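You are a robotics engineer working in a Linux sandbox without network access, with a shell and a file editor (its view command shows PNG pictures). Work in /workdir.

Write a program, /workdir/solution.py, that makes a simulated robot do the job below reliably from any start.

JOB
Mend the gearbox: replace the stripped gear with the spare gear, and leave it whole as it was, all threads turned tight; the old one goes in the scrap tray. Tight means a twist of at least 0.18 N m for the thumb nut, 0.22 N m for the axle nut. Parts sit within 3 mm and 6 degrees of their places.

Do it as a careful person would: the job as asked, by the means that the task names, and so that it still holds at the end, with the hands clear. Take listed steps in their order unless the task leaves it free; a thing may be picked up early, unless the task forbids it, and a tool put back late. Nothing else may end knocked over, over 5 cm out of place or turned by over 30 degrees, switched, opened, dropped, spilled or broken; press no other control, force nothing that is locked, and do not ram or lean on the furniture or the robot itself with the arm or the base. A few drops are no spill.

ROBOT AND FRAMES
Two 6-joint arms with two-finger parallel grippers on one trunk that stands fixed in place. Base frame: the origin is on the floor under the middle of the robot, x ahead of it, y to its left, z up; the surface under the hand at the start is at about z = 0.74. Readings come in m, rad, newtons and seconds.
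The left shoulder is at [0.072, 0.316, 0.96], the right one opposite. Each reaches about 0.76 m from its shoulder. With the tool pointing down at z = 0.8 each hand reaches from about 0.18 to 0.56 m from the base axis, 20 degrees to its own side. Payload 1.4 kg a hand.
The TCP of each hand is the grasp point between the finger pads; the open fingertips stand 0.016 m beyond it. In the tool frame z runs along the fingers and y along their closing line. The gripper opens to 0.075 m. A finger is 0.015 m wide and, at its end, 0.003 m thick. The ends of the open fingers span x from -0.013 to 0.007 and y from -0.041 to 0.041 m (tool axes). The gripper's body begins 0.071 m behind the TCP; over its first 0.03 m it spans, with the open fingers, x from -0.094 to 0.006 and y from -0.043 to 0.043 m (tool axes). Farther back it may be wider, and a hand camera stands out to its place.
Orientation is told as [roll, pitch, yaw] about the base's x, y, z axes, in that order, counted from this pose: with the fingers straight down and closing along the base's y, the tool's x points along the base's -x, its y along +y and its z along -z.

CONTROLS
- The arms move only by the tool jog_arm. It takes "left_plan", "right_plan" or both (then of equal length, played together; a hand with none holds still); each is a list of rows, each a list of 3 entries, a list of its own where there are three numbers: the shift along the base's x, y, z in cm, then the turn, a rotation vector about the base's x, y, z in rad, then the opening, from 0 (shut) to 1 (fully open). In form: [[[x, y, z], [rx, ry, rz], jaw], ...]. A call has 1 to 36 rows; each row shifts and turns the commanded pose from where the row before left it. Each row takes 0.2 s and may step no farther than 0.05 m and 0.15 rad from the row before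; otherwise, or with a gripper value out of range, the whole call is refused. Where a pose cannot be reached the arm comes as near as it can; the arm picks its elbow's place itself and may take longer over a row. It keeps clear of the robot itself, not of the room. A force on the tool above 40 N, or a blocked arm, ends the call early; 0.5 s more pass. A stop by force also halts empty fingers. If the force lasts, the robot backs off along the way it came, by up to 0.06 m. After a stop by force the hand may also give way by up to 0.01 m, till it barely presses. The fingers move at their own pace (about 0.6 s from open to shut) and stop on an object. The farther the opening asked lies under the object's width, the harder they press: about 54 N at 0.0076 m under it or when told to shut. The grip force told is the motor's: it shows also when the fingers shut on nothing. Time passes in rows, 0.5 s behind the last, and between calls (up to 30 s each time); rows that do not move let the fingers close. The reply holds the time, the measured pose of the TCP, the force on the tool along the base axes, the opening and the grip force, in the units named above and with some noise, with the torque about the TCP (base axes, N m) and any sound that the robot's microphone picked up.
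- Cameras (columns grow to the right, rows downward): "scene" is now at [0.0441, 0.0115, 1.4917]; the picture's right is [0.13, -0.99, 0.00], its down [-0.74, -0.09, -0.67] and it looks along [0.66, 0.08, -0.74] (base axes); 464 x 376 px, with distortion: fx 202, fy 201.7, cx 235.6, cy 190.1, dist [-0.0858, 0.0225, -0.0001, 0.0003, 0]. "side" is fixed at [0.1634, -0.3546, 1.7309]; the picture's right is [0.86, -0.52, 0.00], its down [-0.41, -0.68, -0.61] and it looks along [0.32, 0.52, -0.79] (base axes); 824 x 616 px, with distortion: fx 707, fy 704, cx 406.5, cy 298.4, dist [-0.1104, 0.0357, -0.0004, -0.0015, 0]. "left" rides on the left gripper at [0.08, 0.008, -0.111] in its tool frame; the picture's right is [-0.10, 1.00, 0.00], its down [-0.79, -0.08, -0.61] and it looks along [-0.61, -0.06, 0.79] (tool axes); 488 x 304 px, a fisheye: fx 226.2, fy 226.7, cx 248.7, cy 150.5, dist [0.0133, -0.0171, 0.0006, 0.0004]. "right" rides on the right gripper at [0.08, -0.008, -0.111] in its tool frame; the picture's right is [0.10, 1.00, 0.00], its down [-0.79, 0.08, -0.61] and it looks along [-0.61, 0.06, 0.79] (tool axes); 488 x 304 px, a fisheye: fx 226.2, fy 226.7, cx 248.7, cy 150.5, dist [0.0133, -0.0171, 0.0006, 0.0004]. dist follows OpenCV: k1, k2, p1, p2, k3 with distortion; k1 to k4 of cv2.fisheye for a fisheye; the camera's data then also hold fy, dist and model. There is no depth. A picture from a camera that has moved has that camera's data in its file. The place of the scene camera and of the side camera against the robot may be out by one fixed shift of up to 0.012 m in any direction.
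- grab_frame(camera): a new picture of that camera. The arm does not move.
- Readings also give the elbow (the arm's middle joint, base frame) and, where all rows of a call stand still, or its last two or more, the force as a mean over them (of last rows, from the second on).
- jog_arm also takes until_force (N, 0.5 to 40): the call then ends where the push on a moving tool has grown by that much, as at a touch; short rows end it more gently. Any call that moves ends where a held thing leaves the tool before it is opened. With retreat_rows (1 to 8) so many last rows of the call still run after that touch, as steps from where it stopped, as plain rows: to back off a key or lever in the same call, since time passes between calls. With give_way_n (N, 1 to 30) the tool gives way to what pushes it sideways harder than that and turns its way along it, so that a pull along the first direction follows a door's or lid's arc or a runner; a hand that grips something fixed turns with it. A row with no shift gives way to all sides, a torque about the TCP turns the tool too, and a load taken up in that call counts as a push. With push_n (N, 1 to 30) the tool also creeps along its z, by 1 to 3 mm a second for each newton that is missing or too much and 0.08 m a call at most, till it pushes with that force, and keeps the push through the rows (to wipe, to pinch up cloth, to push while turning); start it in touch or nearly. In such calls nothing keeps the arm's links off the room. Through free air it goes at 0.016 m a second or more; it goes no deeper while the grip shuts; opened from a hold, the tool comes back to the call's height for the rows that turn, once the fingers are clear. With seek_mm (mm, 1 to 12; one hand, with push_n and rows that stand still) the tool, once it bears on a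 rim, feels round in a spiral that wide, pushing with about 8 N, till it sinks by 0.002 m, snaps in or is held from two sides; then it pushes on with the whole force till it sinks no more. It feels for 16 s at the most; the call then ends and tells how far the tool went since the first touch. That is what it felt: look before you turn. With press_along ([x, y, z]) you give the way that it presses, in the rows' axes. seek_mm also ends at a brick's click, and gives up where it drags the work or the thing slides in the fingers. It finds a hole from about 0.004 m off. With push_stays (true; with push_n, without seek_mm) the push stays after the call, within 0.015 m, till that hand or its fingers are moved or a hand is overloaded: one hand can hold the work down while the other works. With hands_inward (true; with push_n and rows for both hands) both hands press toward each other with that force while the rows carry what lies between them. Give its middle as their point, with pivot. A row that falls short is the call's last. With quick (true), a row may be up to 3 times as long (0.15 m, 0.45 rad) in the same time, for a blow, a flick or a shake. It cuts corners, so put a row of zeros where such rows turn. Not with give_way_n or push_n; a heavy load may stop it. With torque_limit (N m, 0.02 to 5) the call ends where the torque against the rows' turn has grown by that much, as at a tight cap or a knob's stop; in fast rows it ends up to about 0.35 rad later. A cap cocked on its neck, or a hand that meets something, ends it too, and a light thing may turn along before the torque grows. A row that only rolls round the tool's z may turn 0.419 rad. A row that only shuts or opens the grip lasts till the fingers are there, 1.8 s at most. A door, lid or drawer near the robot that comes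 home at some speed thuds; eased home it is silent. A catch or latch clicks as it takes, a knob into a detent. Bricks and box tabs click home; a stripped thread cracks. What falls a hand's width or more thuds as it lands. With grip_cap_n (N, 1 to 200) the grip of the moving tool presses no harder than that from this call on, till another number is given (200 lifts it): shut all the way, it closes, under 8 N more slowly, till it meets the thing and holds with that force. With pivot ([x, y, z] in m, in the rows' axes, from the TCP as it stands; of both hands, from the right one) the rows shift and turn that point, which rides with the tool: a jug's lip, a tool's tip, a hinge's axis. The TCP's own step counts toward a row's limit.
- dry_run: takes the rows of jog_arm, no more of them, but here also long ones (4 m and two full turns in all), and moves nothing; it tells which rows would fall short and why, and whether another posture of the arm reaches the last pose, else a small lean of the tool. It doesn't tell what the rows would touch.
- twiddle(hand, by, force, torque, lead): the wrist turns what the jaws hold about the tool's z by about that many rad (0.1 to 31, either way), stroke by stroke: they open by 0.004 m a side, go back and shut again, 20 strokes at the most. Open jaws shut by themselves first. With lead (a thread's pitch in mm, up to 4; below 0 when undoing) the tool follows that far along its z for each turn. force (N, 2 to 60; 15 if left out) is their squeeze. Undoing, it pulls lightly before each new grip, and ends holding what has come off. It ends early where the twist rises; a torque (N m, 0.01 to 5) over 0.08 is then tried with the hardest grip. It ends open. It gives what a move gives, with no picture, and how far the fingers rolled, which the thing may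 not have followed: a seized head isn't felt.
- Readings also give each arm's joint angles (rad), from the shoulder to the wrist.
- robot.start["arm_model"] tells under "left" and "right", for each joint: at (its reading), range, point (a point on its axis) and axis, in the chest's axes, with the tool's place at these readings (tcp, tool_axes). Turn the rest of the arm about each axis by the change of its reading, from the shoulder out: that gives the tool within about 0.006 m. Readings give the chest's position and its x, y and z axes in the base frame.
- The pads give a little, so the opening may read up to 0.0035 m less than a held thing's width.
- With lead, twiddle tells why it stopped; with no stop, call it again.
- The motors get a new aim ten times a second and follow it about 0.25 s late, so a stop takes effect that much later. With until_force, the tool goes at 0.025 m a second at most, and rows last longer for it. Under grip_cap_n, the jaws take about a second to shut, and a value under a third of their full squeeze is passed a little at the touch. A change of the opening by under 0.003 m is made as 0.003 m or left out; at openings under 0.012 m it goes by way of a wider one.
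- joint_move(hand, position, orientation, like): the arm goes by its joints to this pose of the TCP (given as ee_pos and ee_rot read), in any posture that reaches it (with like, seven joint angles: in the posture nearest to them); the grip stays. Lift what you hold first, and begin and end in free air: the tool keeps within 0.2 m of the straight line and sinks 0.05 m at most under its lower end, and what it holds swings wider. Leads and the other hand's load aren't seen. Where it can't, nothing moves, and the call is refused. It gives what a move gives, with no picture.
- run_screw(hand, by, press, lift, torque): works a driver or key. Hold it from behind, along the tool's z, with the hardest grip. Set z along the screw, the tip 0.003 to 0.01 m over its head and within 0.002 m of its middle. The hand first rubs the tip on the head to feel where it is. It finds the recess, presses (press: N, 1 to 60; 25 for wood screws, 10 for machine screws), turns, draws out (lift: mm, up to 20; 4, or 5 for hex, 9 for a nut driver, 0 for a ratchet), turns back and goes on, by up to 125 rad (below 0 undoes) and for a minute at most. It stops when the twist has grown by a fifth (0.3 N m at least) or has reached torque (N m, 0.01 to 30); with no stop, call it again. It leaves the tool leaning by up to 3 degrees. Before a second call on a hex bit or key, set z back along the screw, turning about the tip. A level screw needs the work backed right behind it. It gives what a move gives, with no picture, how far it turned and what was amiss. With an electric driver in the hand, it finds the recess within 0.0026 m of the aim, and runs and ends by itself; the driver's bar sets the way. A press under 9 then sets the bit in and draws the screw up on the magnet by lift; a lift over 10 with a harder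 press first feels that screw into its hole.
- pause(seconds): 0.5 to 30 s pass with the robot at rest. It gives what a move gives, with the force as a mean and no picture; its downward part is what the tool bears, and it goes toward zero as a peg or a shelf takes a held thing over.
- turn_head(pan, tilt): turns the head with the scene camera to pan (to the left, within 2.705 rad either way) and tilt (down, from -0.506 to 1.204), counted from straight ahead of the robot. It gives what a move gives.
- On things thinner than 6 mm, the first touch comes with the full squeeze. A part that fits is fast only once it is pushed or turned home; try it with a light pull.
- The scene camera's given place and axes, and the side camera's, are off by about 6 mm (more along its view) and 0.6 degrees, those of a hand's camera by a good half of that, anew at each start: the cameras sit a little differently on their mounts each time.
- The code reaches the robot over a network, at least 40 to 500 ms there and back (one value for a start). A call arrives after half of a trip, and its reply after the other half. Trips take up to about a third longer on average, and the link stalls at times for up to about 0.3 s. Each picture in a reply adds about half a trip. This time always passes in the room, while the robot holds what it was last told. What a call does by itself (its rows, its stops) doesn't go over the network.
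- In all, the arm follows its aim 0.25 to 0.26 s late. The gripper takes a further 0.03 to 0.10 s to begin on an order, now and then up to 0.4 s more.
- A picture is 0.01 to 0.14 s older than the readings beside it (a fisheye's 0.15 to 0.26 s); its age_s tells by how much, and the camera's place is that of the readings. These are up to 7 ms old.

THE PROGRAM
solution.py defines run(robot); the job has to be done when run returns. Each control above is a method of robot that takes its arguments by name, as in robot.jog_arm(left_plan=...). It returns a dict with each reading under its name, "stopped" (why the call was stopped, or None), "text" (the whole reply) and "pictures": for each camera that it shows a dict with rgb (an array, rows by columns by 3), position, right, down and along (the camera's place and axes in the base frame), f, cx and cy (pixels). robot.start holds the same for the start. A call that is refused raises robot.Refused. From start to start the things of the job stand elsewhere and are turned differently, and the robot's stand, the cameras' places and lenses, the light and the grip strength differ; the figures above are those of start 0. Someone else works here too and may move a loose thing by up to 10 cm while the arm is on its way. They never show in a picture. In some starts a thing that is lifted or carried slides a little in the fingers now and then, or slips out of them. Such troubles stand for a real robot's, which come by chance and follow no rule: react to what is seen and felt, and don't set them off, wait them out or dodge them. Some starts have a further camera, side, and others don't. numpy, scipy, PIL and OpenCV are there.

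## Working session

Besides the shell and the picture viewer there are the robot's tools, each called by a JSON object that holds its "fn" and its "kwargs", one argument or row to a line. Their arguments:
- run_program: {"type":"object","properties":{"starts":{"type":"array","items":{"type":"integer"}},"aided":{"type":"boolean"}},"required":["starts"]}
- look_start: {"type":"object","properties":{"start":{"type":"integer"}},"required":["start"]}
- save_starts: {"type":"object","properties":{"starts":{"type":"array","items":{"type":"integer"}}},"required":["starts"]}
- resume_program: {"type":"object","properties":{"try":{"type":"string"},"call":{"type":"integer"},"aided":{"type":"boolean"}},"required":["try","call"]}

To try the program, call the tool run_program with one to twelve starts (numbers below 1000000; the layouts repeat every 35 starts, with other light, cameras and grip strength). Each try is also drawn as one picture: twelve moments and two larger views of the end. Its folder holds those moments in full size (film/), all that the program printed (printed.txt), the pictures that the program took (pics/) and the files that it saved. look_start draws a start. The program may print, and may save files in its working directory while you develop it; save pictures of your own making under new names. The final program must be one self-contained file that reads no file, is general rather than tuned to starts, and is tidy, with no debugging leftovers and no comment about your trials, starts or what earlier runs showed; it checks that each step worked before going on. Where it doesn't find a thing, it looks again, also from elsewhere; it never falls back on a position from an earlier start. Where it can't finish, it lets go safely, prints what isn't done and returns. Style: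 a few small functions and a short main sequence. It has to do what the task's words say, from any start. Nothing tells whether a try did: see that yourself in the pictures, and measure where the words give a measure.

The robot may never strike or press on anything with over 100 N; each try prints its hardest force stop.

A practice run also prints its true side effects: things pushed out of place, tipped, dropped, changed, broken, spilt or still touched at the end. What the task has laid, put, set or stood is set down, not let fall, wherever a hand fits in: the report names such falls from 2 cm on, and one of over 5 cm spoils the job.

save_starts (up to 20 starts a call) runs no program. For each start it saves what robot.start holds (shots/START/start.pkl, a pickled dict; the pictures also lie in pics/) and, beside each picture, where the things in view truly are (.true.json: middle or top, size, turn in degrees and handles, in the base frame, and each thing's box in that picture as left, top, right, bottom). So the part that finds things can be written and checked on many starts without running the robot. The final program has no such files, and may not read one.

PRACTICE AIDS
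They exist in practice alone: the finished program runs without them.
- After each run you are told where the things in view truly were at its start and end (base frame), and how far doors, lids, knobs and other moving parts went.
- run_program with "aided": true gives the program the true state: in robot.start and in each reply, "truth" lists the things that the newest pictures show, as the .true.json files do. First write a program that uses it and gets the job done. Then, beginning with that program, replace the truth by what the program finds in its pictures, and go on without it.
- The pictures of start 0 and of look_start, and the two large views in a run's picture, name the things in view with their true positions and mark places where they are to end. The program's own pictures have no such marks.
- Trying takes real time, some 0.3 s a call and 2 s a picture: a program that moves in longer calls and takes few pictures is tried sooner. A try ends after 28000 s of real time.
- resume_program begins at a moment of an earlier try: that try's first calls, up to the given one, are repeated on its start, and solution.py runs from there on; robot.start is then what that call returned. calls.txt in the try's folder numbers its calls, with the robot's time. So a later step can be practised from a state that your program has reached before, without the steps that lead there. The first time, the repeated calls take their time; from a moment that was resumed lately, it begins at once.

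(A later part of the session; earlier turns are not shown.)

View /workdir/tmp/a.png

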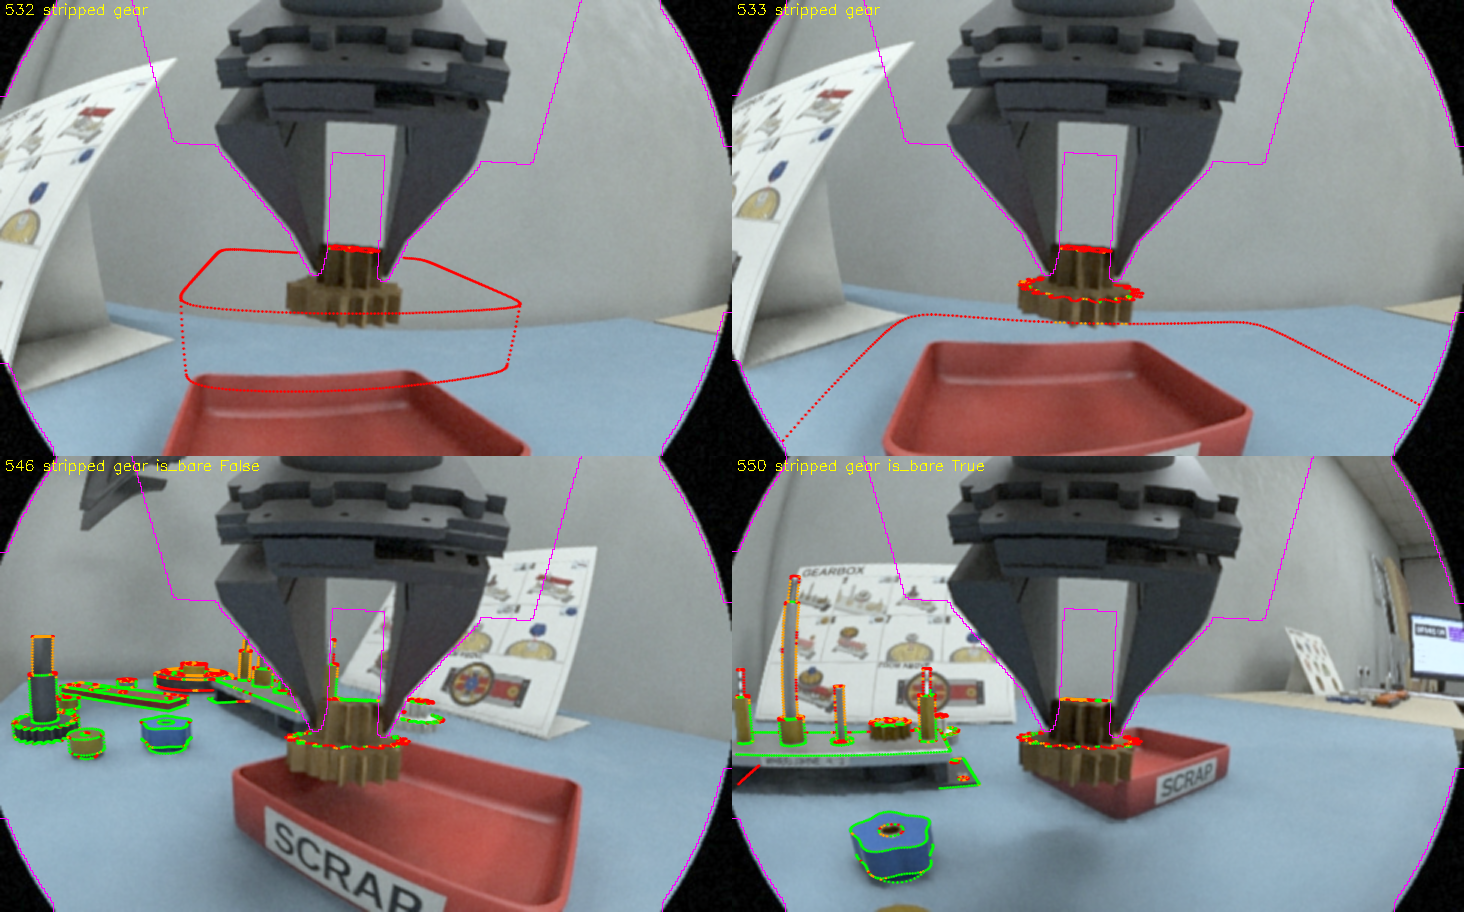

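```bash
cd /workdir && wc -l src/*.py && cat src/arm.py
```

```text
  261 src/arm.py
  216 src/bench.py
  794 src/job.py
   95 src/parts.py
  508 src/vis.py
 1874 total
from parts import *


# ---------------------------------------------------------------- the arms

DOWN = np.diag([-1., 1., -1.])
JOINTS = [0, 1, 3, 4, 5, 6]
LAG = np.array([[8, 26, 13, 19, 16, 15], [8, 33, 19, 20, 16.5, 15]]) / 1e3  # by friction, going up and down
STIFFNESS = np.array([80, 80, 80, 10, 10, 10])  # N m for each rad
MOUNTS = {'left': pose([.0805, .0078, -.1105], rotation([-.4966, -.5473, 1.6017])),
          'right': pose([.0806, -.0080, -.1115], rotation([-.5335, -.4835, 1.4155]))}
FINGER = np.array([[7.5, 2.26, 13.3], [7.5, 6.93, -13.2], [7.5, 23.1, -52.2],  # the front face's outer edge
                   [-45.6, 0, -45], [-7.25, 0, 16], [7.5, 0, 13.3]]) / 1e3
WRIST = pose([-0.044, 0, -0.185])  # in the tool's frame
OPEN = 0.075


class Failed(Exception):
    """A step that could not be done."""


def hand_pose(p, yaw, lean=0.0):
    """The tool at p, turned by yaw, its fingers leaning away from the camera by lean."""
    return pose(p, rotation([0, 0, yaw]) @ rotation([0, -lean, 0]) @ DOWN)


def lean_of(T):
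    return np.arctan2(-T[2, 0], -T[2, 2])


def on_finger(points, sign, opening):
    return (points + [0, opening / 2, 0]) * [1, sign, 1]


@lru_cache(16)
def hand_points(opening):
    """Points on the fingers, the gripper's body and its camera, in the tool's frame."""
    levels = np.array([[-9, 3, 16], [-26, 7, -13], [-55, 18, -40], [-94, 25, -56]]) / 1e3
    levels = np.vstack([np.linspace(a, b, 5) for a, b in zip(levels, levels[1:])])
    finger = np.array([[x, y, z] for back, outer, z in levels for x in np.linspace(back, .0075, 9) for y in (0, outer)])
    grid = lambda x, y, z: np.stack(np.meshgrid(x, y, z), -1).reshape(-1, 3) / 1e3
    return np.vstack([on_finger(finger, 1, opening), on_finger(finger, -1, opening),
                      grid(np.linspace(-94, 7, 11), np.linspace(-46, 46, 10), [-71]),
                      grid([-94, 7], [-46, 0, 46], np.linspace(-220, -100, 5)),
                      grid(np.linspace(15, 98, 9), [-22, -11, 0, 11, 22], [-100])])


class Chain:
    """Kinematics of one arm."""

    def __init__(self, start, side):
        m, chest = start['arm_model'][side], np.array(start['chest position'])
        self.zero, self.limits = np.array(m['at'])[JOINTS], np.array(m['range'])[JOINTS]
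        self.points, self.axes = np.array(m['point'])[JOINTS] + chest, unit(np.array(m['axis'])[JOINTS])
        self.tool = pose(m['tcp'] + chest, Rot.from_matrix(np.array(m['tool_axes']).T).as_matrix())

    def forward(self, q, point=np.zeros(3)):
        """The tool's pose, and the Jacobian of a point in the tool."""
        T, points, axes = np.eye(4), [], []
        for on_axis, axis, angle in zip(self.points, self.axes, q - self.zero):
            points.append(apply(T, on_axis))
            axes.append(T[:3, :3] @ axis)
            R = rotation(axis * angle)
            T = T @ pose(on_axis - R @ on_axis, R)
        T, axes = T @ self.tool, np.array(axes)
        return T, np.vstack([np.cross(axes, apply(T, point) - points).T, axes.T])

    def inverse(self, T, q, point=np.zeros(3), margin=0.03, elbow=0.375):
        """Joint angles near q that put a point in the tool where T has it, the tool turned as nearly so as can be."""
        weight = np.array([1, 1, 1, .03, .03, .03])
        low, high = self.limits[:, 0] + margin, self.limits[:, 1] - margin
        low[2] = elbow  # a straight elbow spoils the aim and the force readings
        q = np.clip(q, low, high)
        for _ in range(40):
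            here, J = self.forward(q, point)
            error, J = difference(T @ pose(point), here @ pose(point)) * weight, J * weight[:, None]
            step = np.linalg.solve(J.T @ J + 1e-6 * np.eye(6), J.T @ error)
            J[:, ((q <= low) & (step < 0)) | ((q >= high) & (step > 0))] = 0
            step = np.linalg.solve(J.T @ J + 1e-6 * np.eye(6), J.T @ error)
            if np.abs(step).max() < 1e-5:
                break
            q = np.clip(q + step * min(1, 0.3 / np.abs(step).max()), low, high)
        return q

    def bearing(self, p):
        x, y = p[:2] - self.points[0, :2]
        return np.arctan2(y, x)


class Arm:
    """One arm. Its poses are true ones: the readings, corrected by the wrist's error as its camera last showed it."""

    def __init__(self, robot, side):
        self.robot, self.side, self.chain = robot, side, Chain(robot.start, side)
        self.mount, self.error, self.sign = MOUNTS[side], np.zeros(6), 1 if side == 'left' else -1
        self.opening, self.rows, self.point, self.load = OPEN, [], np.zeros(3), 0.0
        self.read(robot.start)
        self.aim = self.reading

    def read(self, reply):
        get = lambda name: np.array(reply[f'{self.side}_{name}'])
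        self.stopped = reply['stopped'] or ('out of reach' if 'out of reach' in reply['text'] else None)
        self.width, self.force, self.torque = float(get('width')), get('wrist_force'), get('torque')
        read = pose(get('ee_pos'), Rot.from_euler('xyz', get('ee_rot')).as_matrix() @ DOWN)
        q = get('joint angles')[JOINTS]
        T, J = self.chain.forward(q)
        JW = J.T * [100, 100, 100, 1, 1, 1]
        self.q = q + np.linalg.solve(JW @ J + np.eye(6), JW @ difference(read, T))
        self.reading = pose(read[:3, 3], self.chain.forward(self.q)[0][:3, :3])

    def heading(self, T):
        return np.kron(np.eye(2), rotation([0, 0, self.chain.bearing((T @ WRIST)[:3, 3])]))

    def offset(self, T, error):
        return moved(T @ WRIST, self.heading(T) @ error) @ inv(WRIST)

    @property
    def tool(self):
        return self.offset(self.reading, self.error)

    def correct(self, tool):
        self.error = self.heading(self.reading).T @ difference(tool @ WRIST, self.reading @ WRIST)

    def as_read(self, T):
        return self.offset(T, -self.error)

    def shortfall(self, T, easily):
        """By how much the tool would miss T, with more or less of a margin kept in every joint."""
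        T, bearing = self.as_read(T), self.chain.bearing(T[:3, 3])
        guess = np.array([-bearing, 0.7, 1.4, 1.0, 1.57, wrapped(yaw_of(T) - bearing)])
        q = self.chain.inverse(T, guess, np.zeros(3), *((0.1, 0.75) if easily else (0.05, 0.55)))
        return norm(difference(T, self.chain.forward(q)[0]))

    def way(self, goal):
        """Place, yaw and lean of the tool at close steps on a straight way to goal, the hand turning by its front."""
        a, b = (np.r_[T[:3, 3], yaw_of(T), lean_of(T)] for T in (self.tool, goal))
        for end in (a, b):
            end[3] = self.chain.bearing(end) + wrapped(end[3] - self.chain.bearing(end))
        return np.linspace(a, b, 2 + int(max(norm(b[:2] - a[:2]) / 0.01, norm(b[3:] - a[3:]) / 0.08)))

    def meets_robot(self, goal):
        """Whether the robot's body would keep the tool from coming down to goal, and a little past it."""
        way = self.way(raised(goal, 0.05))
        poses = [hand_pose(w[:3], *w[3:]) for w in way[[len(way) // 2, -1]]] + [pose([-0.015, 0, -0.015]) @ goal]
        aims = [self.aim] + [self.as_read(T) for T in poses]
        rows = [self.row(difference(b, a)) for a, b in zip(aims, aims[1:])]
        answer = self.robot.dry_run(**{self.side + '_plan': rows})['text']
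        return f' {len(rows)} (' in answer and 'other arm' not in answer

    def picture(self):
        return View(self.robot.grab_frame(camera=self.side)['pictures'][self.side])

    def view(self):
        """A picture from the hand, with the gripper itself marked as not free."""
        view, tool = self.picture(), self.tool
        view.T = tool @ self.mount
        root = np.array([[7.5, 24, -52], [7.5, 25, -66], [-70, 24, -70], [-70, 0, -70], [7.5, 0, -66]]) / 1e3
        tip = FINGER[[0, 1, 4, 5]] + [0, 0, 0.001]
        patches = [on_finger(patch, sign, self.width) for sign in (-1, 1)
                   for patch in (np.vstack([tip, [-.026, 0, -.013]]), np.vstack([FINGER[1:5], root]))]
        patches.append(np.array([[x, y * (0.045 + 0.3 * self.width), z] for y in np.linspace(-1, 1, 7)
                                 for x, z in ((0.008, -0.058), (0.008, -0.13))]))
        for patch in patches:
            hull = cv2.convexHull(np.round(view.project(apply(tool, patch))).astype(np.int32))
            cv2.fillPoly(view.free, [hull], 0)
            cv2.polylines(view.free, [hull], True, 0, 3)
        return view

    def calibrate(self):
        """Find how the camera sits on the hand, from the outlines of the open fingers; how well they showed."""
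        view, so_far = self.picture(), np.zeros(6)
        spans = [(0, 1, .1, .9, 14), (1, 2, .1, .9, 20), (3, 4, .25, .85, 20), (5, 0, .2, .8, 4)]
        points = np.vstack([FINGER[a] + np.linspace(t0, t1, n)[:, None] * (FINGER[b] - FINGER[a])
                            for a, b, t0, t1, n in spans])
        along = np.vstack([np.tile(unit(FINGER[b] - FINGER[a]) / 500, (n, 1)) for a, b, _, _, n in spans])
        X = np.vstack([on_finger(points, sign, OPEN) for sign in (1, -1)])
        along = np.vstack([along * [sign, 1, sign] for sign in (1, -1)])
        view.T, sides = MOUNTS[self.side], np.tile([[LIGHT], [BLACK]], len(X))
        for reach in (10, 4, 2):
            normal = normals(view, X, along)[0]
            step, sure = settle(-jacobian(view, X, normal, view.T[:3, 3]), find_edges(view, X, normal, sides, reach),
                                2.0, np.repeat([0.0025, 0.005], 3), so_far, reach)
            so_far += step
            view.T = moved(view.T, step)
        self.mount = view.T
        return min(half.mean() for half in np.split(sure, 2))

    def resync(self):
        """Put the command where the arm is."""
        here = self.reading
        angles = Rot.from_matrix(here[:3, :3] @ DOWN).as_euler('xyz')
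        try:
            self.read(self.robot.joint_move(hand=self.side, position=here[:3, 3].tolist(), orientation=angles.tolist()))
            self.aim = here
        except self.robot.Refused:
            self.aim = here if self.stopped else self.aim

    def row(self, d):
        return [np.round(d[:3] * 100, 7).tolist(), np.round(d[3:], 7).tolist(), float(self.opening / OPEN)]

    def queue(self, aims):
        """Add rows that run through these commanded poses."""
        for T in aims:
            d = difference(T, self.aim)
            n = int(max(norm(d[:3]) / 0.045, norm(d[3:]) / 0.145)) + 1
            self.rows += [self.row(d / n)] * n
            self.aim = T

    def play(self, aims=(), **options):
        """Run the queued rows, then these commanded poses; True unless the call was stopped."""
        self.queue(aims)
        rows, self.rows = self.rows, []
        for i in range(0, len(rows), 36):
            self.read(self.robot.jog_arm(**{self.side + '_plan': rows[i:i + 36]}, **options))
            if self.stopped:
                return False
        return True

    def leading(self, path):
        """Commands for a path of joint angles, each joint led by as much as friction and load make it lag."""
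        path = np.array([self.q] + list(path))
        ahead = path[np.minimum(np.arange(1, len(path)) + 1, len(path) - 1)] - path[:-1]
        way, aims = np.zeros(6), []
        for q, step in zip(path[1:], ahead):
            way = np.where(np.abs(step) > 1e-5, np.sign(step), way) * (np.ptp(path, axis=0) > 0.002)
            sag = self.load * self.chain.forward(q, self.point)[1][2] / STIFFNESS
            lead = q + way * np.where(way > 0, *LAG) + abs(way) * sag
            aims.append(self.chain.forward(np.clip(lead, *(self.chain.limits.T + [[0.003], [-0.003]])))[0])
        return aims

    def follow(self, path, rest=2, **options):
        aims = self.leading(path)
        return self.play(aims + aims[-1:] * rest, **options)

    def joints(self, poses):
        path = [self.q]
        for T in poses:
            path.append(self.chain.inverse(self.as_read(T), path[-1], self.point))
        return path[1:]

    def eased(self, poses, speed):
        """A pose for each row on the way through these, gently starting and ending."""
        poses = [self.tool] + list(poses)
        steps = [difference(b, a) for a, b in zip(poses, poses[1:])]
        time = np.cumsum([0] + [max(norm(d[:3]) / speed, norm(d[3:]) / 0.13) + 1e-6 for d in steps])
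        s = np.linspace(0, 1, int(1.5 * time[-1]) + 3)[1:]
        index = np.interp(s * s * (3 - 2 * s) * time[-1], time, range(len(time))) * (1 - 1e-9)
        return [moved(poses[int(k)], steps[int(k)] * (k % 1)) for k in index]

    def go(self, *poses, speed=0.03, **options):
        return self.follow(self.joints(self.eased(poses, speed)), **options)

    def nudge(self, shift):
        """A small level shift of the working point by the wrist alone, whose joints move finest."""
        step = np.zeros(6)
        step[3:5] = np.linalg.solve(self.chain.forward(self.q, self.point)[1][:2, 3:5], shift[:2])
        self.follow([self.q + step * s for s in (0.5, 1)])

    def grip(self, opening, **options):
        self.opening = opening
        self.play([self.aim] * 2, **options)
```

```bash
cd /workdir && cat src/bench.py
```

```text
from arm import *


# ---------------------------------------------------------------- the bench: what stands where, and getting about

# how far a pose may be out, in shift and turn
ON_SEAT = np.array([0, 0, 0, 0, 0, 0.1])
ON_TABLE = np.array([0.005, 0.005, 0, 0, 0, 0.1])
PARKED = np.array([0.0007, 0.0007, 0, 0, 0, 0.02])
ON_PIN = np.array([0.0007, 0.0007, 0.003, 0.02, 0.02, 0.03])
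IN_HAND = np.array([0.0015, 0.002, 0, 0.03, 0.03, 0.05])
TAUGHT = np.array([0.0015, 0.0015, 0.001, 0.006, 0.006, 0.006])
TRACKED, ADRIFT = np.repeat([0.003, 0.015], 3), np.repeat([0.01, 0.06], 3)
NEAR, WIDE = (8, 3, 2), (22, 10, 4, 2)
PAD = np.array([0, 0, 0.008])
CELL, MAP_CORNER, MAP_SIZE = 0.002, np.array([0.0, -0.7]), np.array([500, 750])
EMPTY = 0.004


def grasp_pose(part, p, yaw, lean=0.0):
    return hand_pose(p + [0, 0, part.grip_z - PAD[2] + 0.004 * lean ** 2], yaw, lean) @ pose(-PAD)


def cells(X):
    return tuple(np.clip(np.round((X[:, :2] - MAP_CORNER) / CELL).astype(int), 0, MAP_SIZE - 1).T)


def height_map(parts, margin):
    """How high things reach within margin of each cell of the table."""
    heights = np.full(MAP_SIZE, TABLE_Z, np.float32)
    for part in parts:
        X = apply(part.T, part.points).astype(np.float32)
        np.maximum.at(heights, cells(X), X[:, 2])
    return cv2.dilate(heights, cv2.getStructuringElement(cv2.MORPH_ELLIPSE, (2 * round(margin / CELL) + 1,) * 2))


def lift_needed(heights, tool, opening):
    """How much higher a hand has to be to clear everything: its fingertips barely, its body well."""
    points = hand_points(opening)
    X = apply(tool, points)
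    return max(0, (heights[cells(X)] + np.clip(0.004 - 0.15 * points[:, 2], 0, 0.014) - X[:, 2]).max())


class Bench:
    """What is known of the things on the table, and the arms' ways of looking and moving among them.

    The hands steer by the mounted and the parked parts. reserved holds stand-ins for parts that are yet to be parked,
    taken those for spots that proved not to be free, and barred the poses that a hand could not get to."""

    def __init__(self, robot):
        self.robot, self.parts = robot, make_parts()
        self.left, self.right = self.arms = Arm(robot, 'left'), Arm(robot, 'right')
        self.frame, self.mounted, self.parked = self.parts['frame'], [], []
        self.held = self.holder = self.in_hand = None
        self.taught, self.reserved, self.taken, self.barred = {}, {}, [], []

    def standing(self, *without):
        return [part for part in self.parts.values() if part.T is not None and part not in (self.held, *without)]

    def loosen(self, part):
        """Steer by this part no longer."""
        self.mounted, self.parked = ([p for p in parts if p is not part] for parts in (self.mounted, self.parked))

    def seat(self, part):
        return self.frame.T @ part.seat

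    def hand_yaw(self, part):
        """The left hand's yaw for gripping the part on its seat."""
        bearing = self.left.chain.bearing(self.seat(part)[:3, 3])
        return bearing + np.clip(wrapped(yaw_of(self.frame.T) + part.hand_yaw - bearing), -1.85, 1.75)

    def has_room(self, arm, tool, opening, heights, easily=True):
        """Whether a hand can get to this pose: clear of things, the robot, and the table's far side and left end."""
        x, y, z = apply(tool, hand_points(opening)).T
        axle = self.frame.T[:3, 3]
        inside = (x > np.where(z < 0.815, 0.18, 0.11)) & (x < max(axle[0] + 0.1, tool[0, 3] + 0.05))
        return (np.all(inside & (y < axle[1] + 0.275)) and lift_needed(heights, tool, opening) < 0.004
                and all(norm((T - tool)[:2, 3]) > 0.025 or norm(difference(T, tool)[3:]) > 0.35 for T in self.barred)
                and arm.shortfall(tool, easily) < 0.01 and arm.shortfall(raised(tool, 0.04), False) < 0.03
                and not (x.min() < 0.22 and arm.meets_robot(tool)))

    def fit(self, view, arm, part=None, slack=TRACKED, reach=NEAR):
        """Correct the arm's pose, and that of one loose part, from a picture of that arm's."""
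        fitted = self.mounted + self.parked + [part] * bool(part)
        for p in fitted:
            p.slack = ON_TABLE if p is part else PARKED * (p in self.parked)
        if self.held:
            self.held.T = arm.tool @ self.in_hand
        view.T = arm.tool @ arm.mount
        align(view, fitted, self.standing(*fitted), arm.tool[:3, 3], slack, reach, self.held)
        arm.correct(view.T @ inv(arm.mount))

    def gearbox_found(self):
        shown = sum(part.shown for part in self.mounted)
        return sum(part.found * part.shown for part in self.mounted) / shown if shown > 60 else None

    def belief(self, arm):
        return arm.error, {part: part.T for part in self.standing()}

    def believe(self, arm, belief):
        arm.error, poses = belief
        for part, T in poses.items():
            part.T = T

    def look(self, arm, taught=None):
        """Take a picture and fit what is known to it, ever more widely if the gearbox is not where it was thought.

        taught is the arm's error at an earlier visit to this place, where it had a better view."""
        arm.error, usual = (arm.error, TRACKED) if taught is None else (taught, TAUGHT)
        view, before = arm.view(), self.belief(arm)
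        best, to_beat = before, SEEN
        for attempt, (slack, reach) in enumerate(((usual, NEAR), (ADRIFT, WIDE), (ADRIFT, NEAR))):
            if attempt == 2:
                arm.correct(swivelled(view, self.standing()) @ inv(arm.mount))
            self.fit(view, arm, None, slack, reach)
            found = self.gearbox_found() or float(attempt == 0)
            if found > to_beat:
                best, to_beat = self.belief(arm), found + 0.08
            self.believe(arm, best if to_beat > 0.6 or attempt == 2 else before)
            view.T = arm.tool @ arm.mount
            if to_beat > 0.6:
                break
        return view

    def overview(self):
        return View(self.robot.grab_frame(camera='scene')['pictures']['scene'])

    def check_hold(self, arm, taught=None):
        """See how the held part sits in the fingers, in which it may have turned or slid; return the picture."""
        part, view = self.held, self.look(arm, taught)
        others = [p.stand_in(inv(arm.tool) @ p.T) for p in self.standing()]
        guesses = [raised(self.in_hand, 0.0025 * k) for k in (0, 1, 2, 3, 4, 5, 6, -1, -2)]
        view.T = arm.mount
        examine(view, part, guesses, others, IN_HAND)
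        self.in_hand = part.T if part.found > 0.3 else self.in_hand
        view.T, part.T, arm.point = arm.tool @ arm.mount, arm.tool @ self.in_hand, self.in_hand[:3, 3]
        return view

    def check_grip(self, arm):
        if arm is self.holder and arm.width < EMPTY:
            part, T = self.release(), arm.tool @ self.in_hand
            below = height_map(self.standing(part), 0.004)[cells(T[None, :3, 3])][0]
            part.T, part.upset = upright([*T[:2, 3], below], yaw_of(T)), True
            raise Failed(f'the {part.name} left the fingers')

    def move(self, arm, *poses, **options):
        """Go through poses in free air; fail if something is in the way or the held part is gone."""
        stopped = None if arm.go(*poses, **options) else arm.stopped
        if stopped:
            arm.resync()
        self.check_grip(arm)
        if stopped:
            self.barred.append(poses[-1])
            raise Failed(f'the {arm.side} arm was stopped: {stopped}')

    def travel(self, arm, goal):
        """Go to a pose, with the other arm at rest."""
        self.rest(self.right if arm is self.left else self.left)
        self.carry(arm, goal)

    def carry(self, arm, goal):
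        """Go to a pose over all that is in the way, and no higher than that needs."""
        heights, points = height_map(self.standing(), 0.012), hand_points(max(arm.width, arm.opening))
        if arm is self.holder:
            points = np.vstack([points, apply(self.in_hand, self.held.hull)])
        way = arm.way(goal)
        start, end = way[[0, -1], 2]
        X = [apply(hand_pose(w[:3], *w[3:]), points) for w in way]
        need = way[:, 2] + 0.02 + [(heights[cells(x)] - x[:, 2]).max() for x in X]
        need = np.maximum(need, max(min(start, end), 0 if arm is self.holder or len(way) < 5 else TABLE_Z + 0.105))
        need[0], need[-1] = max(need[0], start), max(need[-1], end)
        need = ndimage.maximum_filter1d(need, 7)
        way[:, 2] = np.minimum(np.maximum.accumulate(need), np.maximum.accumulate(need[::-1])[::-1])
        across = [hand_pose(w[:3], *w[3:]) for w in way]
        if way[0, 2] > start + 0.004:
            self.move(arm, across[0], speed=0.015)
        self.move(arm, *across)
        if way[-1, 2] > end + 0.004:
            self.move(arm, goal, speed=0.012)
        arm.resync()
        self.check_grip(arm)

    def rest(self, arm):
        goal = hand_pose([0.3, 0.316 * arm.sign, 0.95], 0)
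        if norm((goal - arm.tool)[:3, 3]) > 0.03:
            self.carry(arm, goal)

    def trim(self, arm, goal, tolerance, in_height=0.002):
        """Nudge the working point level with the table till it is over where goal has it."""
        for _ in range(2):
            off = apply(goal, arm.point) - apply(arm.tool, arm.point)
            if abs(off[2]) > in_height or norm(off[:2]) > 0.004:
                self.move(arm, goal, speed=0.006)
            elif norm(off[:2]) > tolerance:
                arm.nudge(off)

    def hold(self, arm, part):
        """Note that the shut fingers have the part, which they have centred."""
        self.loosen(part)
        self.held, self.holder, self.in_hand = part, arm, inv(arm.tool) @ part.T
        self.in_hand[1, 3] -= apply(self.in_hand, np.array([0, 0, part.waists[0][0]]))[1]
        arm.point, arm.load = self.in_hand[:3, 3], part.weight

    def release(self):
        """Note that the hand bears its part no longer, and return that part."""
        part, arm = self.held, self.holder
        self.held, self.holder, arm.point, arm.load = None, None, np.zeros(3), 0.0
        return part

    def let_go(self, arm):
        """Open the fingers with no strain left in the arm, and draw them up."""
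        arm.resync()
        arm.grip(min(arm.width + 0.018, OPEN))
        if self.held:
            self.release()
        self.move(arm, raised(arm.tool, 0.028), speed=0.01)
```

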